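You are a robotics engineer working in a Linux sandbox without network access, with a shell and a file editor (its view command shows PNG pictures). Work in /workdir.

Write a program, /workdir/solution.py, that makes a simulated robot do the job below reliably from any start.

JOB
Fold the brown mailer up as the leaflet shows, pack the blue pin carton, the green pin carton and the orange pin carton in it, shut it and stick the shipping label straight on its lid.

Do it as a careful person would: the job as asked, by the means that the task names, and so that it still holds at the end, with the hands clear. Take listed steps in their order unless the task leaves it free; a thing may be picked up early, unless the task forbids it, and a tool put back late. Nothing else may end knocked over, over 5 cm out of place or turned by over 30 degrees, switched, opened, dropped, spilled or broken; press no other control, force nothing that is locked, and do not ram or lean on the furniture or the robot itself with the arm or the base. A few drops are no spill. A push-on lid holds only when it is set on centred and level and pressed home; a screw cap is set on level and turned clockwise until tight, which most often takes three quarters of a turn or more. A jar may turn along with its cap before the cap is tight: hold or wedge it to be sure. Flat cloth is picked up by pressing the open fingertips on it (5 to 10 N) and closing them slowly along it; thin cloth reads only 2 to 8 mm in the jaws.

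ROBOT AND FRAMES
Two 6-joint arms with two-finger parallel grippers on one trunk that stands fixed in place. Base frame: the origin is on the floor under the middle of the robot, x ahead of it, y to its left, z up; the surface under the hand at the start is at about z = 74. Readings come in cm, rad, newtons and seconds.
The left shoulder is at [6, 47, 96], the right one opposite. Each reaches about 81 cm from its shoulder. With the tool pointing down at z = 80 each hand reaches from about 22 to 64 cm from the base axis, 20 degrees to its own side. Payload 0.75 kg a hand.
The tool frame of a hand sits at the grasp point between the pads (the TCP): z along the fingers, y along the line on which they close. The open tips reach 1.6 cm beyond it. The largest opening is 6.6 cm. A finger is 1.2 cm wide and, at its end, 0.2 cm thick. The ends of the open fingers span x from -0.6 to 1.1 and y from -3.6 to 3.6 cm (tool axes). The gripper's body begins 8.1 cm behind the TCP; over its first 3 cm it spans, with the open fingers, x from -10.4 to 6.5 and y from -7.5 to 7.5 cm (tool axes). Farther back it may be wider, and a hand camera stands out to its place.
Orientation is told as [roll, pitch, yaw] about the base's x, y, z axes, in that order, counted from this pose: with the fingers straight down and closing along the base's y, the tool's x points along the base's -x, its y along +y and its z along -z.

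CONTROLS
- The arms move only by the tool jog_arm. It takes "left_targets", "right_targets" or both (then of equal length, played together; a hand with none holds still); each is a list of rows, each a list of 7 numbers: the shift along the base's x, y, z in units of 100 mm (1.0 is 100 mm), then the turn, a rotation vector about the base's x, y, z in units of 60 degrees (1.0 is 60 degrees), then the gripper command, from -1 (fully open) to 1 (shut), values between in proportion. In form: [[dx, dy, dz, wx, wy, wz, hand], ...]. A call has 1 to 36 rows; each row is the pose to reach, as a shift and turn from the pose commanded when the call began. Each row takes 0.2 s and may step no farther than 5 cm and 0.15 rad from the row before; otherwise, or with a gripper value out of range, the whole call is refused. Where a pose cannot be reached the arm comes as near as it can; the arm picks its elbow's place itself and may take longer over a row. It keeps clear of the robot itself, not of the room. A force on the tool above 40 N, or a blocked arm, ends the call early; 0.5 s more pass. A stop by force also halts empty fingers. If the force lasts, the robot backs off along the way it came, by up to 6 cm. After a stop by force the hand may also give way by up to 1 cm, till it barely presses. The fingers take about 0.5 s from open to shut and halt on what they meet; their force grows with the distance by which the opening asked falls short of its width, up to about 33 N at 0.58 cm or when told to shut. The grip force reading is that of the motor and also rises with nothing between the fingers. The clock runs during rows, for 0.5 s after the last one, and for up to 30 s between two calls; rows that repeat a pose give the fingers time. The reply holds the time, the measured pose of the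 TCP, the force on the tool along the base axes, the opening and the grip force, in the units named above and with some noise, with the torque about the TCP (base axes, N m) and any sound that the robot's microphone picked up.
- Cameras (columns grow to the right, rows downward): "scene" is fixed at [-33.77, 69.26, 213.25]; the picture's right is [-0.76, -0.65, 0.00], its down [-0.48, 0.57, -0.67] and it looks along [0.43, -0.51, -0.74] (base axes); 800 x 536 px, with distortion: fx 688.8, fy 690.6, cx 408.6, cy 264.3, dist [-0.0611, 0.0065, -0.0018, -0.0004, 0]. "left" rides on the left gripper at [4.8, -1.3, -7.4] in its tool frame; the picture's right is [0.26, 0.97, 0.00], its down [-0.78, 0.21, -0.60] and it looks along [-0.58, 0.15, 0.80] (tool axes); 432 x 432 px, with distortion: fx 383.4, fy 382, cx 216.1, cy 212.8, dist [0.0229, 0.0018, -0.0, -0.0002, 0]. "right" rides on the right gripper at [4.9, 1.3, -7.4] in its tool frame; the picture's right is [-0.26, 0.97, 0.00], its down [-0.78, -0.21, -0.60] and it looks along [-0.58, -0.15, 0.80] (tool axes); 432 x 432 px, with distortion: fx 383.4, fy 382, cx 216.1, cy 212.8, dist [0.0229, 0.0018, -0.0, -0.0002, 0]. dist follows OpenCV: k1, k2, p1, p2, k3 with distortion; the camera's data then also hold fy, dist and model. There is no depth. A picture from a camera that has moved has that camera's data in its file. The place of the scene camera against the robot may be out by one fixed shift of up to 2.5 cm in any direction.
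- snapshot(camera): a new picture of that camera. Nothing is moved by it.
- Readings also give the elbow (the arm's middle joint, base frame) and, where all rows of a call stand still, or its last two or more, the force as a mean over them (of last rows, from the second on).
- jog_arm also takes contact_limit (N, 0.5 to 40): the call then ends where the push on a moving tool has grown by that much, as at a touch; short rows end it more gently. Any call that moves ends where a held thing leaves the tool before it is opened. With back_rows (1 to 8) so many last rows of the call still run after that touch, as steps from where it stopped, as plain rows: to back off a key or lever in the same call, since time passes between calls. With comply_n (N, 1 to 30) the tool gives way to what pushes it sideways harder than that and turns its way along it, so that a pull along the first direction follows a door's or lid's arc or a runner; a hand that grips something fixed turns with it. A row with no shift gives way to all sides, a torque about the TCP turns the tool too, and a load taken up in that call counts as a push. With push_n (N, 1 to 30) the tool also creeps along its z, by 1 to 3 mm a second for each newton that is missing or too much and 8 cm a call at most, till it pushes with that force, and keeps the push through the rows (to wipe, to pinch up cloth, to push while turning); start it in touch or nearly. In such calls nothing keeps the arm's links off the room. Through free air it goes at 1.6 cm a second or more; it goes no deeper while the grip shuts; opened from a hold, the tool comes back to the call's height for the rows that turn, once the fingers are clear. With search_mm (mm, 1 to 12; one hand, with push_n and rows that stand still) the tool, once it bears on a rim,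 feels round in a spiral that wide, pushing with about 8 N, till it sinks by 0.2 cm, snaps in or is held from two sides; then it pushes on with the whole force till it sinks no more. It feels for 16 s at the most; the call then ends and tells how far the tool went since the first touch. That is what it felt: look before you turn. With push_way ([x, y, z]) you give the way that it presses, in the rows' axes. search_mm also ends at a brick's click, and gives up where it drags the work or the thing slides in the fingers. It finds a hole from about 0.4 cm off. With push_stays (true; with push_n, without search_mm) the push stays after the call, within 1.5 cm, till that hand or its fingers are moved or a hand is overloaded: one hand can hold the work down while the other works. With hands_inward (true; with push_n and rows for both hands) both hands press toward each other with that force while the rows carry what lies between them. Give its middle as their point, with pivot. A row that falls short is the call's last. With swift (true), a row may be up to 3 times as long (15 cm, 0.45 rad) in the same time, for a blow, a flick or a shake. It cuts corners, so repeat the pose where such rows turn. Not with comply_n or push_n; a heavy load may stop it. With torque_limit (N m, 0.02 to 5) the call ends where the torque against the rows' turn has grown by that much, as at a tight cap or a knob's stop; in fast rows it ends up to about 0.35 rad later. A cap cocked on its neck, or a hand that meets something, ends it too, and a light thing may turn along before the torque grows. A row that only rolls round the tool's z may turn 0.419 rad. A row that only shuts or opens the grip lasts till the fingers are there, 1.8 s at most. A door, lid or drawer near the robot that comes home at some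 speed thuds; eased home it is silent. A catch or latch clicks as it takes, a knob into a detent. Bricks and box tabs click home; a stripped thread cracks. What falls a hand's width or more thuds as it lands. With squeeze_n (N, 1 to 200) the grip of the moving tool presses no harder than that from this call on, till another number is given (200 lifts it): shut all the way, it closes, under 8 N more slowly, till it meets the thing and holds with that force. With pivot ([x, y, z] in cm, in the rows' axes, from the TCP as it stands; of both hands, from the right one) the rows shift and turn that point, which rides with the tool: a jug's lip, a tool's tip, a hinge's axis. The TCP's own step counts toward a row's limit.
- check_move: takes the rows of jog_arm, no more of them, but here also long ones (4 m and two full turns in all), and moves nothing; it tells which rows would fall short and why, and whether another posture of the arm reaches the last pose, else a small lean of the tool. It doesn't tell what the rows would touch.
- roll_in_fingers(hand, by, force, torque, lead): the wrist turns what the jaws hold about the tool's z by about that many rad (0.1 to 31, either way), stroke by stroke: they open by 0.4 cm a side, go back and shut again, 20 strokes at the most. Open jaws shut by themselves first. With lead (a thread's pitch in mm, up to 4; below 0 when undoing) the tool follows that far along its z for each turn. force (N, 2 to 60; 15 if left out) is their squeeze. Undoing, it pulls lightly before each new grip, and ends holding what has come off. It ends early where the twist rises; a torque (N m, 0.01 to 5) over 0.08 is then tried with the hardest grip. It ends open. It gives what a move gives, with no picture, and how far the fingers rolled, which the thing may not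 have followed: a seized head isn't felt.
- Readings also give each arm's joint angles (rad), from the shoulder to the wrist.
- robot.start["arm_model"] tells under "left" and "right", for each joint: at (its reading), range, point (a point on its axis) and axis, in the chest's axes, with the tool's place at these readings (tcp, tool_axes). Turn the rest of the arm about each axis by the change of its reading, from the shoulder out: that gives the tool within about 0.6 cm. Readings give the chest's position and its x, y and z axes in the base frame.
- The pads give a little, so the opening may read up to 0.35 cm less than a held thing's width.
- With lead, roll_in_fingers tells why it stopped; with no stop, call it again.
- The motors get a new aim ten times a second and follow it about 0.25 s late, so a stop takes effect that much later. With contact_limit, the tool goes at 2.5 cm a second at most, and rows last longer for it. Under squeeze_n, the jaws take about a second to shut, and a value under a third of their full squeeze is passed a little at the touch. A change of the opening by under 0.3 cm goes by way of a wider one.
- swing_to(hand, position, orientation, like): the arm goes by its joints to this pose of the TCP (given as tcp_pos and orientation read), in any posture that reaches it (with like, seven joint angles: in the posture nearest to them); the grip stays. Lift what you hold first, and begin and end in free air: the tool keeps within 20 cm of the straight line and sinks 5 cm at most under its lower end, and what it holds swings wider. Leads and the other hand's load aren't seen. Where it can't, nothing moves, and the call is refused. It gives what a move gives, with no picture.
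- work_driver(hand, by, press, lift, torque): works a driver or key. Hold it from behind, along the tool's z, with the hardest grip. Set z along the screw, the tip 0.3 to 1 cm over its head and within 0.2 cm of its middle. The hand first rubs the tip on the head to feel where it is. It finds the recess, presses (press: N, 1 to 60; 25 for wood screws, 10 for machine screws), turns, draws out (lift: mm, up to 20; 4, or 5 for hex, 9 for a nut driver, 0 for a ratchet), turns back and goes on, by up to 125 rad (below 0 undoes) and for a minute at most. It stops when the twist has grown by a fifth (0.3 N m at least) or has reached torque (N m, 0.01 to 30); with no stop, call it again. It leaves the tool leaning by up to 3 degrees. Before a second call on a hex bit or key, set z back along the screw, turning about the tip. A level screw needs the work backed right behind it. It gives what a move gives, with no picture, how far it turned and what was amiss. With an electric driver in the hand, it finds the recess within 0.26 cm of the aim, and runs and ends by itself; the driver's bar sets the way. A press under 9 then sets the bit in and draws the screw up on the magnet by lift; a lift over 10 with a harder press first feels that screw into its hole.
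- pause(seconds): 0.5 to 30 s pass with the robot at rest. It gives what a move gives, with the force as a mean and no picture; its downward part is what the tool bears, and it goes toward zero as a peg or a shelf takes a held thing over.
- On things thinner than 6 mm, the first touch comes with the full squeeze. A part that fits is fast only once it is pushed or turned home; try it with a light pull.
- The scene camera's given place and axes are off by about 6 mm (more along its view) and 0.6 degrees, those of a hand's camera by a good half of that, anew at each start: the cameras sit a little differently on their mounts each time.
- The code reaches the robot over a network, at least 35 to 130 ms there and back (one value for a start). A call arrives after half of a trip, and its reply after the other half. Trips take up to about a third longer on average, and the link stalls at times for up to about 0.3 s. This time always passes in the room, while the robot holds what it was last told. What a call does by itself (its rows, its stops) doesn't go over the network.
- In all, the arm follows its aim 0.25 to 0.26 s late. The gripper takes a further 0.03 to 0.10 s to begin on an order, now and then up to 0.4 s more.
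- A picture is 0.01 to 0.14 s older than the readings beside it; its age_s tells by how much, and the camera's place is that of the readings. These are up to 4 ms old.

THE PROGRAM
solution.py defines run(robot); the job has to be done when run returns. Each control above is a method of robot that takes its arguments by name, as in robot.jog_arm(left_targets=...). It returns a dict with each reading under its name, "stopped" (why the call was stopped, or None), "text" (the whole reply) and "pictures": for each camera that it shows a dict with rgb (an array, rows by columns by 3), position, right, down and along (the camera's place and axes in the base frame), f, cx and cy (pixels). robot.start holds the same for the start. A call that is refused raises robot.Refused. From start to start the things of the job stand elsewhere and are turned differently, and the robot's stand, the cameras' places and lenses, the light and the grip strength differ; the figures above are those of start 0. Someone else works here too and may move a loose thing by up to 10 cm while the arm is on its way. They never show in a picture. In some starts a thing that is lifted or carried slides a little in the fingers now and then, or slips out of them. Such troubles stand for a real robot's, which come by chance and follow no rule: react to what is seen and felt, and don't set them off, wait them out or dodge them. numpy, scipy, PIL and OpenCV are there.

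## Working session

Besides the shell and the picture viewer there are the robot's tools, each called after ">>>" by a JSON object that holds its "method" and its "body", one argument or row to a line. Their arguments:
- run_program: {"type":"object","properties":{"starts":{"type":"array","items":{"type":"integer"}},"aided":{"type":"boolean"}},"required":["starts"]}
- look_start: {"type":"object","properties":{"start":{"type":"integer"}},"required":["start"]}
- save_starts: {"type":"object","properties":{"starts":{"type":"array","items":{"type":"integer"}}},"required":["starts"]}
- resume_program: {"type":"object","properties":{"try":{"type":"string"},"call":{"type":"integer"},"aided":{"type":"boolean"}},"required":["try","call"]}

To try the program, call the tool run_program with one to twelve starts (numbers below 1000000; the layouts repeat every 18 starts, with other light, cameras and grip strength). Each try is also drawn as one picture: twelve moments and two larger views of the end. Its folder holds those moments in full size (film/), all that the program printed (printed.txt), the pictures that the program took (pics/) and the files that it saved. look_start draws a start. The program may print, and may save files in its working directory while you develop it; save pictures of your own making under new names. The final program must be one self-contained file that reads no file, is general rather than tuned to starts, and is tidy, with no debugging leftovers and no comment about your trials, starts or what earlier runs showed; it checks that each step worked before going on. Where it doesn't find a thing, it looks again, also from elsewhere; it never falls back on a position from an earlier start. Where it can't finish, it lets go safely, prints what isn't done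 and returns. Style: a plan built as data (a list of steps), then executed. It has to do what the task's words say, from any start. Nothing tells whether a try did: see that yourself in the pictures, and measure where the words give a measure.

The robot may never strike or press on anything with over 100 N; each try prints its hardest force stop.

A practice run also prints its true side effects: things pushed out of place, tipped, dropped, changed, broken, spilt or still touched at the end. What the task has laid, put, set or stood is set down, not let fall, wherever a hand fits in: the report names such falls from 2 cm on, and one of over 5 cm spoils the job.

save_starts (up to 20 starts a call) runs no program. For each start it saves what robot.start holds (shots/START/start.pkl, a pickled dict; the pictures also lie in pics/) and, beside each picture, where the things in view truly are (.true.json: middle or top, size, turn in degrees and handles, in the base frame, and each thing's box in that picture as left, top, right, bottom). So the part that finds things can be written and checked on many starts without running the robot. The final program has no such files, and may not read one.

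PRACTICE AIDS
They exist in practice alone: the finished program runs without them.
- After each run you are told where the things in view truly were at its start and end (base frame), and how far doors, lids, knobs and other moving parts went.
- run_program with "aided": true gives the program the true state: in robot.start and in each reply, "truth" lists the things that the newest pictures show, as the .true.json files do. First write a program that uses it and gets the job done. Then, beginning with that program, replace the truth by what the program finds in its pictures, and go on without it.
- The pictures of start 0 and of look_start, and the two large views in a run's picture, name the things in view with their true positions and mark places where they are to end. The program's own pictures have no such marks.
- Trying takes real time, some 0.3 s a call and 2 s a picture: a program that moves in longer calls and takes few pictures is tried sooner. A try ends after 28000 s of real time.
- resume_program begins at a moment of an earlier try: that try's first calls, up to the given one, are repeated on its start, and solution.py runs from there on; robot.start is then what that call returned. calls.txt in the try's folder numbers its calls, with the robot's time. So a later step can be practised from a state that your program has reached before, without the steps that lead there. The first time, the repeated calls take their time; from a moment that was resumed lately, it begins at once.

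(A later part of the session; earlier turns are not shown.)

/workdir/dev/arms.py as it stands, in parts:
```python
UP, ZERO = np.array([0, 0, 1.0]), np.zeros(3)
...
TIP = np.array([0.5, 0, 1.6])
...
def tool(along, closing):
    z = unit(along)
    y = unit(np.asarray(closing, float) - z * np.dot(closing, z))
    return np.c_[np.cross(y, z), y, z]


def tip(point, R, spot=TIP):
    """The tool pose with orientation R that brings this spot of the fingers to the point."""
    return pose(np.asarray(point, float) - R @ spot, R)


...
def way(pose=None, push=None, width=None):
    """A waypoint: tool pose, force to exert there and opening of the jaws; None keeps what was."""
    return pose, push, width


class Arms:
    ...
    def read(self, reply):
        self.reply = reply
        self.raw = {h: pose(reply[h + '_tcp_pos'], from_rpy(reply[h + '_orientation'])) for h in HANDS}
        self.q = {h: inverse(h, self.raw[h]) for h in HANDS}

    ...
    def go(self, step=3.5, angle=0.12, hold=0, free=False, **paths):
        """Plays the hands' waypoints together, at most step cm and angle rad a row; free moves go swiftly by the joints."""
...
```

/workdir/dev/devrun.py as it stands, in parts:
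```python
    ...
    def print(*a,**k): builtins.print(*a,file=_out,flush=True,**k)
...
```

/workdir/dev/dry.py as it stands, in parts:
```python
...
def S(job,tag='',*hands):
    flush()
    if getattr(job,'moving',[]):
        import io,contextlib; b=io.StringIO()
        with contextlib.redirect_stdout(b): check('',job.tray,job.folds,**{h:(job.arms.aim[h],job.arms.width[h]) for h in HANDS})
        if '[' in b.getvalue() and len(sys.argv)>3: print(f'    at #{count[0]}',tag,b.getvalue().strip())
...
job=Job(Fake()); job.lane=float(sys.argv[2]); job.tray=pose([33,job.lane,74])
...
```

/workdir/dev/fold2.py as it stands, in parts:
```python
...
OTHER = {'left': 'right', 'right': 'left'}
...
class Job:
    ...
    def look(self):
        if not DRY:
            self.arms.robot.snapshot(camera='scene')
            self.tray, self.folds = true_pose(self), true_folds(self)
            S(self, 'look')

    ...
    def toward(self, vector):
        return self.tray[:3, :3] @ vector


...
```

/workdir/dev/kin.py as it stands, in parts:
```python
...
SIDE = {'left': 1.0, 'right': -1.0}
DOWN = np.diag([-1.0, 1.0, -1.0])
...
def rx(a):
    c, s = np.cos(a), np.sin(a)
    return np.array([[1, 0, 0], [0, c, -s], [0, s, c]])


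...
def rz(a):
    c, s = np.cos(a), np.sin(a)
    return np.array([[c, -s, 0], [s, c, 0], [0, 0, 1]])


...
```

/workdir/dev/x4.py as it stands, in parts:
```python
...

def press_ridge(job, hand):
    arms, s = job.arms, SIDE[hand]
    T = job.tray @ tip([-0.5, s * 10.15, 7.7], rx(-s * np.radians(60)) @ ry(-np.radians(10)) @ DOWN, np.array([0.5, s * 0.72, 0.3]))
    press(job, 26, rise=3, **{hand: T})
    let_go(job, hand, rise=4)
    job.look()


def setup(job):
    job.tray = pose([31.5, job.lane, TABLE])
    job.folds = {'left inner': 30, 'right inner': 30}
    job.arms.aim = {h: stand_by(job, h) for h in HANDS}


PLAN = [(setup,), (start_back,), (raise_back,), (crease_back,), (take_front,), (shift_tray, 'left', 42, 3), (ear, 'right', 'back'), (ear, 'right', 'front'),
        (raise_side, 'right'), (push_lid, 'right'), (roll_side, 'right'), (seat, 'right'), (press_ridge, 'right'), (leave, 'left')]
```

```bash
cd /workdir; cat $(ls -d runs/* | tail -1)/out.txt | cut -c1-220 | sed 's/ l: e.*w0\.[0-9]* |/ |/'
```

```text
== push_lid_right call 100 t 178.7
[103] look | [42.2, 3.5, 74.1] y1 t0 front=92 back=90 Li=29 Lbe=-17 Ro~28 Rt~45 Ri~29 Rfe=86 Rbe~81
== roll_side_right call 103 t 186.6
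[105] near r: e[ 0.07 -0.11 -0.22] F[-1. -1. -2.] w6.59 | [42.2, 3.5, 74.1] y1 t0 front=92 back=86 Li~29 Lbe=-17 Ro=46 Rt=60 Ri=41 Rfe=88 Rbe~81
[106] bend 65 r: e[ 0.26 -0.4  -0.26] F[-3. -4.  2.] w5.8 | [42.2, 3.5, 74.2] y1 t0 front=92 back=84 Li~29 Lbe=-17 Ro=84 Rt=46 Ri=34 Rfe=89 Rbe~81
[107] bend 95 r: e[-0.01 -0.16 -0.08] F[-2. -3.  1.] w5.42 | [42.2, 3.5, 74.1] y1 t0 front=92 back=84 Li~29 Lbe=-17 Ro=87 Rt=58 Ri=40 Rfe=89 Rbe~81
[108] bend 130 r: e[-0.04  0.06  0.08] F[-3. -4.  3.] w3.82 | [42.3, 3.5, 74.1] y1 t0 front=91 back=84 Li~29 Lbe=-17 Ro=89 Rt=72 Ri=56 Rfe=90 Rbe~81
[109] bend 160 r: e[-0.29  0.1   0.04] F[-4. -5.  3.] w1.95 | [42.4, 3.6, 74.1] y2 t0 front=91 back=84 Li~29 Lbe=-17 Ro=90 Rt=72 Ri=88 Rfe=90 Rbe~81
== seat_right call 109 t 198.6
[110] roll 10 3.0 r: e[ 0.05 -0.08  0.11] F[-4. -6.  3.] w2.88 | [42.5, 3.7, 74.1] y2 t0 front=91 back=84 Li~29 Lbe=-17 Ro=90 Rt=79 Ri=80 Rfe=90 Rbe~81
[111] roll 12 0 r: e[ 0.24 -0.01  0.17] F[ 2.  2. -0.] w1.18 | [42.5, 3.7, 74.1] y3 t0 front=91 back=84 Li~29 Lbe=-17 Ro=90 Rt=69 Ri=111 Rfe=90 Rbe~81
[112] roll 0 0 r: e[0.26 0.01 0.08] F[4. 4. 0.] w0.84 | [42.5, 3.7, 74.1] y2 t0 front=91 back=84 Li~29 Lbe=-17 Ro=90 Rt=62 Ri=118 Rfe=90 Rbe~81
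[113] roll 10 0 r: e[ 0.1  -0.07  0.07] F[-4. -6. 18.] w1.05 | [42.4, 3.7, 74.1] y2 t0 front=91 back=84 Li~29 Lbe=-17 Ro=90 Rt=66 Ri=114 Rfe=90 Rbe~81
[114] roll 4 0.9 r: e[-0.06 -0.05 -0.51] F[4. 6. 3.] w0.97 | [42.4, 3.7, 74.1] y2 t0 front=91 back=84 Li~29 Lbe=-17 Ro=90 Rt=67 Ri=113 Rfe=90 Rbe~81
[115] roll 0 1.4 r: e[-0.25 -0.1  -0.66] F[ 2.  5. -0.] w1.43 | [42.4, 3.7, 74.2] y2 t0 front=91 back=84 Li~29 Lbe=-17 Ro=90 Rt=69 Ri=105 Rfe=90 Rbe~81
[116] roll 0 3.5 r: e[-0.07 -0.17 -0.01] F[-3. -6.  2.] w3.51 | [42.4, 3.7, 74.1] y2 t0 front=91 back=84 Li~29 Lbe=-17 Ro=89 Rt=61 Ri=87 Rfe=90 Rbe~81
[118] look | [42.3, 3.6, 74.1] y1 t0 front=92 back=84 Li~29 Lbe=-17 Ro=51 Rt~45 Ri=66 Rfe=88 Rbe~81
== press_ridge_right call 118 t 213.2
```

```bash
cd /workdir/dev; python3 - <<'E'
s=open('x4.py').read()
a=s.index("def press_ridge"); b=s.index("def setup")
s=s[:a]+'''def on_ridge(job, hand, out, z, width, inward=0.0, down=0.0):
    """The lower fingertip against the outer wall and the upper finger across the wall's top."""
    s = SIDE[hand]
    R = rz(s * np.radians(6)) @ rx(-s * np.radians(68)) @ DOWN
    return way(job.tray @ tip([0.5, s * (11.0 + out), z], R, TIP + [0, s * width / 2, 0]), job.toward([0, -s * inward, -down]), width)


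def take_ridge(job, hand):
    arms = job.arms
    job.moving = [hand + ' inner', hand + ' outer', hand + ' top', 'front']
    arms.go(free=True, **{hand: on_ridge(job, hand, 9, 7, 6.6)})
    arms.go(step=1.5, **{hand: [on_ridge(job, hand, 5, 3.9, 6.6), on_ridge(job, hand, 0, 3.9, 6.6, 3)]})
    job.folds.update({hand + ' outer': 90, hand + ' top': 30, hand + ' inner': 78})
    S(job, 'up', hand)
    arms.go(hold=2, **{hand: on_ridge(job, hand, 0, 3.9, 4.4, 5)})
    S(job, 'closed', hand)
    for z, down in ((3.6, 14), (3.4, 28)):
        arms.go(hold=1, **{hand: on_ridge(job, hand, 0, z, 4.4, 9, down)})
        S(job, f'pressed {down}', hand)
    job.folds.update({hand + ' top': 85})


def lock_side(job, hand):
    arms, holder, s = job.arms, OTHER[hand], SIDE[hand]

    def astride(v, z, u=-5.8, push=0.0, lean=33):
        R = rx(s * np.radians(lean)) @ tool(-UP, -s * U)
        return way(job.tray @ tip([u, s * v, z], R, np.array([0, s * 1.5, 1.6])), job.toward([0, s * push, 0]), 3.0)
    job.moving = [hand + ' inner', hand + ' outer', hand + ' top', 'front']
    arms.go(hold=1, **{holder: way(None, ZERO, 3.0)})
    S(job, 'let go', hand, holder)
    arms.go(step=2, **{holder: [astride(-4, 3.5, -7, lean=20), astride(5, 2.8, -6.8), astride(6.5, 2.6)]})
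    S(job, 'near', hand, holder)
    arms.go(**{hand: on_ridge(job, hand, 0, 3.6, 4.4, 9, 9)})
    arms.go(step=0.6, hold=1, **{holder: [astride(9, 2.5, push=5), astride(9.95, 2.5, push=10)]})
    S(job, 'shut', hand, holder)
    arms.go(hold=2, **{hand: on_ridge(job, hand, 0, 3.4, 4.4, 10, 28)})
    S(job, 'pressed', hand, holder)
    arms.go(step=0.5, **{holder: [astride(9.95, 2.5, push=3), astride(9.0, 2.5), astride(7, 2.5, -6.8)]})
    S(job, 'off', hand, holder)
    arms.go(step=1.5, **{hand: [on_ridge(job, hand, 0, 3.8, 4.4), on_ridge(job, hand, 0.5, 4.2, 6.0), on_ridge(job, hand, 6, 6, 6.0)]})
    job.look()


'''+s[b:]
s=s.replace("(raise_side, 'right'), (push_lid, 'right'), (roll_side, 'right'), (seat, 'right'), (press_ridge, 'right'),","(raise_side, 'right'), (roll_side, 'right'), (seat, 'right'), (push_lid, 'right'), (take_ridge, 'right'), (lock_side, 'right'),")
open('x4.py','w').write(s)
E
python3 dry.py fold2.py,x1.py,x4.py 3 | sed -n '/== push_lid/,$p' | cut -c1-200; python3 - <<'E'
import sys; sys.path.insert(0,'/workdir/dev')
from kin import *
exec(open('/workdir/dev/arms.py').read())
s=-1; R=rx(s*np.radians(33))@tool(-UP,-s*np.array([1.,0,0])); print(R.round(2))
E
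python3 mk.py fold2.py x1.py x4.py @ 036 leave_left push_lid_right
```

```text
== push_lid ('right',) 131 # 64
== take_ridge ('right',) 139 # 66
== lock_side ('right',) 147 # 71
  #75 line 808 lock_side n=8: [hands 0.6 @6]
  #76 line 810 lock_side n=6: [hands 0.6 @0]
  #77 line 812 lock_side n=9: [hands 0.7 @0]
== leave ('left',) 162 # 78
end 163.54999999999993
[[ 0.    1.    0.  ]
 [ 0.84  0.   -0.54]
 [-0.54  0.   -0.84]]
try 036_start7 call 110
```

```bash
cd /workdir; wc -l dev/*.py solution.py; cat dev/x4.py
```

```text
   170 dev/arms.py
    18 dev/cam0.py
     4 dev/chk.py
    70 dev/core0.py
   110 dev/core1.py
   118 dev/core2.py
    55 dev/devrun.py
    72 dev/dry.py
    51 dev/dz.py
    28 dev/e1.py
    12 dev/e2.py
    15 dev/e3.py
    26 dev/e4.py
    34 dev/e5.py
    16 dev/e6.py
    10 dev/e7.py
    18 dev/e8.py
   334 dev/fold1.py
   399 dev/fold2.py
    19 dev/grid.py
    86 dev/kin.py
    27 dev/kp.py
    26 dev/lay.py
     8 dev/mk.py
    37 dev/model.py
     7 dev/o1.py
     7 dev/o2.py
    32 dev/o3.py
    15 dev/o4.py
    55 dev/opt.py
    59 dev/outline.py
    28 dev/p1.py
    17 dev/s1.py
    37 dev/sag.py
    11 dev/t1.py
    16 dev/t2.py
    11 dev/tab.py
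   149 dev/x1.py
    27 dev/x2.py
    38 dev/x3.py
   277 dev/x4.py
  1176 solution.py
  3725 total


def slant(s, azimuth, lean, roll):
    """Tool axes: rolled about the vertical, then with the wrist leaning toward the azimuth; mirrored for s = -1."""
    return turn(np.radians(lean) * np.array([-sin(s * azimuth), cos(s * azimuth), 0])) @ rz(np.radians(s * roll)) @ DOWN


def blend(x, table):
    return [np.interp(x, list(table), column) for column in zip(*table.values())]


def behind_back(job, hand, a, r=20.0, v=7.0, off=0.7, tray=None):
    s = SIDE[hand]
    high = blend(a, {30: (95, 63, -90), 60: (100, 75, -90), 90: (88, 73, -90), 120: (70, 68, -80)})
    R = slant(s, *blend(r, {5.8: (60, 30, -30), 13: (52, 42, -45), 20: high}))
    return (job.tray if tray is None else tray) @ tip([5.65 + r * cos(a) + off * sin(a), s * v, 0.15 + r * sin(a) - off * cos(a)], R)


def raise_back(job):
    arms = job.arms
    arms.go(free=True, left=way(shifted(behind_back(job, 'left', 22, 22.6, 15.5, 5.5), 6 * UP), ZERO, 0.0))
    arms.go(left=[behind_back(job, 'left', 22, 22.6, v, 5.5) for v in (12, 7.3)])
    job.moving = list(PANELS)
    arms.go(step=3, left=[behind_back(job, 'left', a, 22.6, 7.3) for a in np.linspace(22, 118, 9)])
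    job.folds['back'] = 110
    S(job, 'raised', 'left', 'right')


def crease_back(job, depth=166):
    arms = job.arms
    job.moving = list(PANELS)
    arms.go(step=2.5, left=[behind_back(job, 'left', 120, 13, 5), behind_back(job, 'left', 125, 5.8, 2, 0.5)])
    job.folds['back'] = 125
    S(job, 'low', 'left', 'right')
    for a in (140, 155, 161, 167):
        normal = job.toward([-sin(a), 0, cos(a)])
        arms.go(step=1, hold=1, left=way(behind_back(job, 'left', a, 5.8, 2, 0.4), np.interp(a, (130, 148), (4, 14)) * normal))
        job.folds['back'] = a
        S(job, f'press {a}', 'left', 'right')
        job.look()
        if job.folds['back'] > 148:
            break
    arms.pause(3)
    arms.go(step=2.5, left=[way(behind_back(job, 'left', 125, 5.8, 2), ZERO), behind_back(job, 'left', 112, 13, 5), behind_back(job, 'left', 100),
                            behind_back(job, 'left', 75), behind_back(job, 'left', 75, v=22)])
    job.folds['back'] = 88
    job.moving = []
    job.look()


def tilted(tray, u, angle):
    R = ry(np.radians(angle))
    return tray @ pose(np.array([u, 0, 0]) - R @ [u, 0, 0], R)


def wall_grip(tray, hand, a, r=5.0, lean=10.0):
    s = SIDE[hand]
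    normal = np.array([sin(a), 0, cos(a)])
    R = turn(normal * np.radians(-s * lean)) @ tool([cos(a), 0, -sin(a)], s * normal)
    return tray @ pose([-5.65 - r * cos(a), s * 8.0, 0.15 + r * sin(a)], R)


def bear_down(job, hand, force):
    arms = job.arms
    arms.go(step=0.4, **{hand: way(shifted(arms.aim[hand], -0.5 * UP), -8 * UP)})
    arms.go(**{hand: way(arms.at(hand), -force * UP)})
    if not DRY and abs(force - arms.force(hand)[2]) > 4:
        arms.go(**{hand: way(None, -(2 * force - arms.force(hand)[2]) * UP)})
    S(job, 'bears', hand)


def shift_tray(job, hand, x, y):
    arms = job.arms
    grip, job.tray = inv(job.tray) @ arms.at(hand), pose([x, y, TABLE])
    job.moving = list(PANELS)
    foot = [-5.65, 0, 0.15]
    R = ry(np.radians(6))
    arms.go(step=1.5, **{hand: [way(arms.at(hand), -3 * UP), job.tray @ pose(foot - R @ foot, R) @ grip]})
    bear_down(job, hand, 25)
    job.moving = []
    job.look()


def take_front(job, tilt=47):
    arms, flat = job.arms, job.tray
    grip = inv(flat) @ arms.aim['right']
    job.moving = list(PANELS)
    arms.go(free=True, left=way(wall_grip(tilted(flat, 5.65, tilt + 12), 'left', 0, 13), None, 6.0), right=way(None, -2 * UP))
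    arms.go(step=2, angle=0.1, right=[tilted(flat, 5.65, a) @ grip for a in np.linspace(0, tilt, 5)[1:]])
    job.tray = tilted(flat, 5.65, tilt)
    S(job, 'tilted', 'right')
    arms.go(step=2, hold=2, left=[wall_grip(job.tray, 'left', 0, 10), wall_grip(job.tray, 'left', 0), way(None, None, 2.0), way(None, None, 0.0)])
    S(job, 'pinched', 'left', 'right')
    drop_flaps(job, 'right')
    job.moving = list(PANELS)
    goal = pose([43.5, job.lane, TABLE])
    path = [wall_grip(tilted(between(flat, goal, t), 5.65, tilt * k), 'left', a) for t, k, a in ((0.4, 0.75, 20), (0.8, 0.4, 45), (1, 0.1, 75))]
    arms.go(step=2, left=path, right=[way(), way(), shifted(arms.aim['right'], [0, -3, 6])])
    job.tray, job.folds['front'] = goal, 75
    S(job, 'down', 'left')
    arms.go(step=1, hold=8, left=[way(wall_grip(goal, 'left', 90), -5 * UP), wall_grip(goal, 'left', 104)])
    job.folds['front'] = 104
    S(job, 'over', 'left')
    arms.go(step=1, left=wall_grip(goal, 'left', 90))
    job.folds['front'] = 89
    job.moving = ['front']
    bear_down(job, 'left', 14)
    job.look()


EAR_SLANTS = {
    'back': {-30: (80, 48, 100), 10: (74, 52, 118), 50: (84, 48, 120), 65: (97, 42, 115), 85: (108, 41, 128), 110: (108, 47, 155), 130: (108, 50, 190), 155: (108, 54, 208)},
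    'front': {-28: (105, 50, 135), 90: (96, 48, 135), 155: (80, 54, 135)}}


def ear_finger(job, hand, wall, a, up=0.0):
    s, w = SIDE[hand], 1 if wall == 'back' else -1
    h, r = (np.interp(a, (45, 120), (2.0, 2.2)), np.interp(a, (40, 65, 110, 150), (4.4, 3.6, 3.4, 3.9))) if wall == 'back' else (3.6, 4.3)
    point = apply(panel_frames({wall: 87})[wall], [w * (5.65 + h), s * (10.49 + r * cos(a) + 0.6 * sin(a)), 0.15 + r * sin(a) - 0.6 * cos(a)])
    return job.tray @ tip(point + [0, s * 0.015 * max(-a, 0), up], slant(s, *blend(a, EAR_SLANTS[wall])))


def ear(job, hand, wall):
    arms, s = job.arms, SIDE[hand]
    name = f'{hand} {wall} ear'
    start = ear_finger(job, hand, wall, -50 if wall == 'back' else -28)
    outside = shifted(start, job.toward([0, s * 2, 4]))
    arms.go(free=True, **{hand: [way(shifted(outside, job.toward([0, s * 2, 6])), ZERO, 0.0), outside]})
    arms.go(step=2, **{hand: start})
    job.moving = [name]
    for stage in ((-25, -5, 15), (30, 45), (65, 85, 105), (125, 145, 170)):
        arms.go(step=1.3, **{hand: [ear_finger(job, hand, wall, a) for a in stage]})
        job.folds[name] = stage[-1]
        S(job, f'ear {stage[-1]}', hand)
    arms.pause(1)
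    arms.go(step=1.5, **{hand: [ear_finger(job, hand, wall, 130), ear_finger(job, hand, wall, 100, 0.5), ear_finger(job, hand, wall, 75, 2)]})
    job.folds[name] = 88
    arms.go(**{hand: shifted(arms.aim[hand], job.toward([-1, s * 6, 7]))})
    job.moving = []
    job.look()


def push_lid(job, hand):
    arms = job.arms
    arms.go(free=True, **{hand: [shifted(arms.aim[hand], job.toward([-3, SIDE[hand] * 10, 1])), behind_back(job, hand, 62, v=24)]})
    job.moving = ['back', 'lid', 'tuck']
    arms.go(**{hand: [behind_back(job, hand, a) for a in (62, 80, 93, 93, 70)] + [behind_back(job, hand, 70, v=24)]})
    job.folds['back'] = 88
    job.moving = []
    job.look()


def raise_side(job, hand):
    arms, s = job.arms, SIDE[hand]

    def grip(outer, flap, r, lean=12, width=0.0, inward=0.0):
        along = -np.array([0, s * cos(flap), sin(flap)])
        normal = np.array([0, sin(flap), -s * cos(flap)])
        R = turn(normal * np.radians(-lean)) @ tool(along, normal)
        hinge = np.array([-3.5, s * (10.82 + 7.31 * cos(outer)), 0.15 + 7.31 * sin(outer)])
        return way(job.tray @ tip(hinge - r * along - s * inward * normal, R, TIP + [0, s * max(width - 0.3, 0) / 2, 0]), None, width)

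    def fork(outer, flap):
        return grip(outer, flap, -0.7 * cos(flap - outer), inward=0.3 * sin(flap - outer))
    job.moving = [hand + ' inner', hand + ' outer', hand + ' top', 'front']
    path = take_flap_paths(job, hand, -3.0, 0)
    arms.go(free=True, **{hand: path[0]})
    arms.go(step=2, angle=0.14, hold=2, **{hand: path[1:]})
    S(job, 'pinched', hand)
    arms.go(step=1.5, **{hand: [grip(25, 64, 3.8, 3), grip(55, 70, 3.9, 5), grip(72, 78, 3.9, 8)]})
    S(job, 'raised', hand)
    arms.go(step=1.5, **{hand: [grip(66, 80, 3.9, 8, 2), grip(62, 84, 3.9, 12, 3.0), grip(62, 84, 1.5, 12, 3.0), grip(62, 82, -0.8, 12, 3.0)]})
    S(job, 'deep', hand)
    arms.go(hold=3, step=0.7, **{hand: [grip(62, 76, -0.7, 12, 1.5), grip(62, 72, -0.6)]})
    S(job, 'clamped', hand)
    for stage in (((42, 88),), ((22, 104), (8, 110)), ((45, 108), (84, 104))):
        arms.go(step=1.5, **{hand: [fork(o, f) for o, f in stage]})
        S(job, f'at {stage[-1]}', hand)
    arms.go(step=2.5, **{hand: [fork(52, 104), grip(50, 104, 1.0, 12, 2.5), grip(50, 104, 4, 12, 4.0), grip(48, 100, 9.5, 12, 4.0)]})
    job.folds.update({hand + ' outer': 48, hand + ' top': 45, hand + ' inner': 25})
    job.look()


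CALIPER = {65: (50, 10, 2.3, -2.0), 80: (40, 11, 2.3, -2.0), 95: (26, 15, 2.3, -1.8), 110: (20, 17, 2.5, -1.5), 130: (15, 22, 3.1, -1.0), 160: (8, 26, 3.1, -0.4), 180: (0, 28, 3.1, 0)}


def caliper(job, hand, bend, width=None, out=0.0, up=0.0, steeper=0.0):
    """The jaws astride the side wall's top, one tip on the outer wall and one on the flap, which is bent in so far."""
    s = SIDE[hand]
    lean, back, depth, u = blend(bend, CALIPER)
    R = rx(-s * np.radians(lean - steeper)) @ ry(-np.radians(back)) @ DOWN
    if width is None:
        width = min((depth * sin(bend) + 0.33 + np.interp(bend, (65, 180), (0, 0.6))) / -cos(bend + lean), 6.6)
    return way(job.tray @ tip([u, s * (11.0 + out), 7.5 - depth + up], R, TIP + [0, s * width / 2, 0]), None, width)


def roll_side(job, hand):
    arms, holder = job.arms, OTHER[hand]
    job.moving = [hand + ' inner', hand + ' outer', hand + ' top', 'front']
    arms.go(free=True, **{hand: caliper(job, hand, 65, 1, 12.5, 6.5, 10)})
    arms.go(step=2, **{hand: [caliper(job, hand, 65, *k) for k in ((1, 11, 1, 10), (1, 8, -2.0, 4), (3, 5.5, -1.6), (6.6, 4.5, -1.0))]})
    S(job, 'near', hand, holder)
    for stage in ((65,), (80, 95), (110, 130), (145, 160)):
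        arms.go(step=1.2, **{hand: [caliper(job, hand, b) for b in stage]})
        b = stage[-1]
        job.folds.update({hand + ' outer': 90, hand + ' top': max(b - 95, 0), hand + ' inner': min(b, 95)})
        S(job, f'bend {b}', hand, holder)


def seat(job, hand):
    arms = job.arms
    s = SIDE[hand]

    def jaws(roll, width, down=0.0, depth=4.0):
        R = rx(s * np.radians(roll)) @ ry(-np.radians(25)) @ DOWN
        apart = max(width, (0.9 + 1.8 * sin(abs(roll))) / cos(roll))
        return way(job.tray @ tip([-0.3, s * 10.75, 7.5 - depth + 1.7], R, TIP + [0, s * apart / 2, -1.8]), -down * UP, width)
    for roll, width, down in ((10, 3.0, 0), (12, 0, 0), (0, 0, 0), (10, 0, 14), (4, 0.9, 8), (0, 1.4, 0), (0, 3.5, 0)):
        arms.go(step=1, angle=0.05, hold=2, **{hand: jaws(roll, width, down)})
        S(job, f'roll {roll} {width}', hand)
    arms.go(**{hand: arms.aim[hand] @ pose([0, 0, -7])})
    job.moving = []
    job.look()


def on_ridge(job, hand, out, z, width, inward=0.0, down=0.0):
    """The lower fingertip against the outer wall and the upper finger across the wall's top."""
    s = SIDE[hand]
    R = rz(s * np.radians(6)) @ rx(-s * np.radians(68)) @ DOWN
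    return way(job.tray @ tip([0.5, s * (11.0 + out), z], R, TIP + [0, s * width / 2, 0]), job.toward([0, -s * inward, -down]), width)


def take_ridge(job, hand):
    arms = job.arms
    job.moving = [hand + ' inner', hand + ' outer', hand + ' top', 'front']
    arms.go(free=True, **{hand: on_ridge(job, hand, 9, 7, 6.6)})
    arms.go(step=1.5, **{hand: [on_ridge(job, hand, 5, 3.9, 6.6), on_ridge(job, hand, 0, 3.9, 6.6, 3)]})
    job.folds.update({hand + ' outer': 90, hand + ' top': 30, hand + ' inner': 78})
    S(job, 'up', hand)
    arms.go(hold=2, **{hand: on_ridge(job, hand, 0, 3.9, 4.4, 5)})
    S(job, 'closed', hand)
    for z, down in ((3.6, 14), (3.4, 28)):
        arms.go(hold=1, **{hand: on_ridge(job, hand, 0, z, 4.4, 9, down)})
        S(job, f'pressed {down}', hand)
    job.folds.update({hand + ' top': 85})


def lock_side(job, hand):
    arms, holder, s = job.arms, OTHER[hand], SIDE[hand]

    def astride(v, z, u=-5.8, push=0.0, lean=33):
        R = rx(s * np.radians(lean)) @ tool(-UP, -s * U)
        return way(job.tray @ tip([u, s * v, z], R, np.array([0, s * 1.5, 1.6])), job.toward([0, s * push, 0]), 3.0)
    job.moving = [hand + ' inner', hand + ' outer', hand + ' top', 'front']
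    arms.go(hold=1, **{holder: way(None, ZERO, 3.0)})
    S(job, 'let go', hand, holder)
    arms.go(step=2, **{holder: [astride(-4, 3.5, -7, lean=20), astride(5, 2.8, -6.8), astride(6.5, 2.6)]})
    S(job, 'near', hand, holder)
    arms.go(**{hand: on_ridge(job, hand, 0, 3.6, 4.4, 9, 9)})
    arms.go(step=0.6, hold=1, **{holder: [astride(9, 2.5, push=5), astride(9.95, 2.5, push=10)]})
    S(job, 'shut', hand, holder)
    arms.go(hold=2, **{hand: on_ridge(job, hand, 0, 3.4, 4.4, 10, 28)})
    S(job, 'pressed', hand, holder)
    arms.go(step=0.5, **{holder: [astride(9.95, 2.5, push=3), astride(9.0, 2.5), astride(7, 2.5, -6.8)]})
    S(job, 'off', hand, holder)
    arms.go(step=1.5, **{hand: [on_ridge(job, hand, 0, 3.8, 4.4), on_ridge(job, hand, 0.5, 4.2, 6.0), on_ridge(job, hand, 6, 6, 6.0)]})
    job.look()


def setup(job):
    job.tray = pose([31.5, job.lane, TABLE])
    job.folds = {'left inner': 30, 'right inner': 30}
    job.arms.aim = {h: stand_by(job, h) for h in HANDS}


PLAN = [(setup,), (start_back,), (raise_back,), (crease_back,), (take_front,), (shift_tray, 'left', 42, 3), (ear, 'right', 'back'), (ear, 'right', 'front'),
        (raise_side, 'right'), (roll_side, 'right'), (seat, 'right'), (push_lid, 'right'), (take_ridge, 'right'), (lock_side, 'right'), (leave, 'left')]
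```

>>> {"method": "resume_program", "body": {
  "try": "036_start7",
  "call": 110,
  "aided": true
}}

```text
start 7: the program ran to its end; ended at 226 s after 18 calls; force stops 0; side effects: mailer front is still touched; picture: runs/045_start7/film.png
truly, at the start (base frame, cm): brown mailer middle [34.5, -1.0, 74.1], turned -88.0 degrees; blue pin carton middle [51.0, 28.6, 74.8], turned -180.0 degrees; brown mailer inside top [34.9, -1.0, 74.3], turned -88.0 degrees; green pin carton middle [52.8, 21.8, 74.8], turned -9.0 degrees; orange pin carton middle [55.2, 35.8, 74.8], turned -17.0 degrees; shipping label middle [43.1, -52.7, 81.5], turned -108.0 degrees; brown mailer right outer wall middle [35.1, -15.5, 74.1], turned to -0.0 degrees (shut 90.0, open 0.0); brown mailer left inner wall middle [33.7, 21.4, 74.1], turned to 0.0 degrees (shut 90.0, open 0.0); brown mailer right front ear middle [25.8, -14.4, 74.1], turned to -0.0 degrees (shut 90.0, open 0.0); brown mailer left wall top middle [33.8, 17.5, 74.1], turned to 0.0 degrees (shut 90.0, open 0.0); brown mailer right wall top middle [35.2, -19.5, 74.1], turned to 0.0 degrees (shut 90.0, open 0.0); brown mailer front wall middle [25.2, -1.4, 74.1], turned to -0.0 degrees (shut 90.0, open 0.0); brown mailer right back ear middle [44.2, -13.7, 74.1], turned to 0.0 degrees (shut 90.0, open 0.0); brown mailer left outer wall middle [34.0, 13.5, 74.1], turned to -0.0 degrees (shut 90.0, open 0.0); brown mailer back wall middle [43.8, -0.7, 74.1], turned to -0.0 degrees (shut 90.0, open 0.0); brown mailer left back ear middle [43.2, 12.3, 74.1], turned to 0.0 degrees (shut 90.0, open 0.0)
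truly, at the end (base frame, cm): brown mailer middle [42.3, 4.6, 75.1], turned -86.0 degrees; blue pin carton middle [34.3, 48.1, 74.8], turned -90.0 degrees; brown mailer inside top [42.7, 4.6, 75.2], turned -86.0 degrees; green pin carton middle [26.4, 47.9, 74.8], turned 90.0 degrees; orange pin carton middle [42.4, 48.6, 74.8], turned -91.0 degrees; shipping label middle [43.1, -52.7, 81.5], turned -108.0 degrees; brown mailer right wall top middle [44.4, -9.2, 81.9], turned to 38.1 degrees (shut 90.0, open 0.0); brown mailer front wall middle [35.6, 4.2, 79.6], turned to 62.4 degrees (shut 90.0, open 0.0); brown mailer right outer wall middle [43.7, -7.7, 78.4], turned to 64.4 degrees (shut 90.0, open 0.0); brown mailer right front ear middle [38.8, -6.5, 80.2], turned to 82.3 degrees (shut 90.0, open 0.0); brown mailer right inner wall middle [44.3, -5.5, 82.6], turned to 72.0 degrees (shut 90.0, open 0.0); brown mailer right back ear middle [47.0, -5.8, 78.2], turned to 85.6 degrees (shut 90.0, open 0.0); brown mailer right lid wing middle [51.9, -7.2, 86.5], turned to -1.4 degrees (shut 90.0, open 0.0); brown mailer back wall middle [48.8, 5.0, 77.7], turned to 85.2 degrees (shut 90.0, open 0.0); brown mailer lid middle [51.0, 5.2, 86.6], turned to 0.7 degrees (shut 90.0, open 0.0); brown mailer left front ear middle [34.9, 17.2, 79.5], turned to 0.1 degrees (shut 90.0, open 0.0)
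truly, parts that move: brown mailer right outer wall turns from 90 (shut) to 0 (open) degrees: -0 at the start, -0 to 90.4 on the way, 64.4 at the end; brown mailer left inner wall turns from 90 (shut) to 0 (open) degrees: 0 at the start, 0 to 29.2 on the way, 29.2 at the end; brown mailer right front ear turns from 90 (shut) to 0 (open) degrees: -0 at the start, -0 to 90.2 on the way, 82.3 at the end; brown mailer left wall top turns from 90 (shut) to 0 (open) degrees: 0 at the start, 0 to 0.5 on the way, 0.5 at the end; brown mailer right wall top turns from 90 (shut) to 0 (open) degrees: 0 at the start, 0 to 72.3 on the way, 38.1 at the end; brown mailer front wall turns from 90 (shut) to 0 (open) degrees: -0 at the start, -0 to 91.6 on the way, 62.4 at the end; brown mailer right back ear turns from 90 (shut) to 0 (open) degrees: 0 at the start, 0 to 87.5 on the way, 85.6 at the end; brown mailer left outer wall turns from 90 (shut) to 0 (open) degrees: -0 at the start, -0.3 to 0.7 on the way, -0.3 at the end
```

```bash
cd /workdir; cat $(ls -d runs/* | tail -1)/out.txt | cut -c1-220 | sed 's/ l: e.*w0\.[0-9]* |/ |/'
```

```text
== push_lid_right call 110 t 192.2
[113] look | [42.3, 3.4, 74.1] y1 t0 front=91 back=90 Li=29 Lbe=-17 Ro~51 Rt~23 Ri~74 Rfe~88 Rbe~82
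== take_ridge_right call 113 t 199.5
[115] up r: e[ 0.04  0.05 -0.  ] F[-5. -8.  6.] w6.57 | [42.3, 3.4, 74.1] y1 t0 front=91 back=90 Li~29 Lbe=-17 Ro=90 Rt=23 Ri=73 Rfe=90 Rbe~82
[116] closed r: e[0.19 0.13 0.11] F[ 1. -3.  3.] w4.39 | [42.4, 3.5, 74.1] y2 t0 front=91 back=90 Li~29 Lbe=-17 Ro=90 Rt=23 Ri=73 Rfe=90 Rbe~82
[117] pressed 14 r: e[-0.07  0.13 -0.14] F[ 5. -4. 12.] w4.56 | [42.4, 3.5, 74.1] y2 t0 front=91 back=90 Li~29 Lbe=-17 Ro=90 Rt=31 Ri=86 Rfe=90 Rbe~82
[118] pressed 28 r: e[-0.19  0.06 -0.51] F[ 6. -0. 21.] w4.85 | [42.4, 3.5, 74.1] y2 t0 front=91 back=90 Li~29 Lbe=-17 Ro=88 Rt=65 Ri=82 Rfe=89 Rbe~82
== lock_side_right call 118 t 208.9
[119] let go r: e[-0.24  0.1  -0.55] F[ 3. -4. 21.] w4.81 l: e[-0.09  0.06 -0.37] F[ 1.  1. -2.] w2.96 | [42.3, 3.5, 74.3] y2 t1 front=84 back=90 Li~29 Lbe=-17 Ro=88 Rt=70 Ri=78 Rfe=89 Rbe~82
[120] near r: e[-0.25  0.08 -0.58] F[ 3. -5. 20.] w4.79 l: e[-0.22  0.24  0.36] F[-6.  6.  2.] w3.0 | [42.3, 3.5, 74.3] y2 t1 front=83 back=90 Li~29 Lbe~-17 Ro=88 Rt=72 Ri=76 Rfe=89 Rbe~82
[122] shut r: e[ 0.09 -0.21 -0.72] F[  1. -13.   7.] w4.72 l: e[-0.09  0.18  0.06] F[-8. 22.  6.] w3.0 | [42.0, 3.3, 74.8] y5 t4 front=82 back=90 Li~29 Lbe~-17 Ro=90 Rt=66 Ri=114 Rfe=90 Rbe~82
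[123] pressed r: e[ 0.11 -0.28 -0.58] F[ 3. -7. 26.] w4.85 l: e[-0.09  0.13  0.08] F[-4. 13. -0.] w2.98 | [42.0, 3.3, 74.8] y5 t4 front=82 back=90 Li~29 Lbe~-17 Ro=90 Rt=68 Ri=112 Rfe=90 Rbe~82
[124] off r: e[-1.65  1.48 -0.61] F[ 2.  2. 20.] w4.85 l: e[-0.58 -0.68 -0.05] F[  5. -12.  -4.] w3.07 | [40.7, 4.8, 74.5] y2 t2 front=82 back=90 Li~29 Lbe~-17 Ro=90 Rt=68 Ri=110 Rfe=90 Rbe~82
[126] look | [41.1, 4.3, 74.1] y6 t0 front=80 back=89 Li~29 Lbe~-17 Ro=90 Rt=58 Ri=108 Rfe=89 Rbe~82
== leave_left call 126 t 223.6
[128] look | [41.9, 4.5, 75.1] y3 t9 front=67 back=85 Li~29 Lbe~-17 Ro=77 Rt=38 Ri=73 Rfe=84 Rbe=88
== end call 128 t 225.4
```

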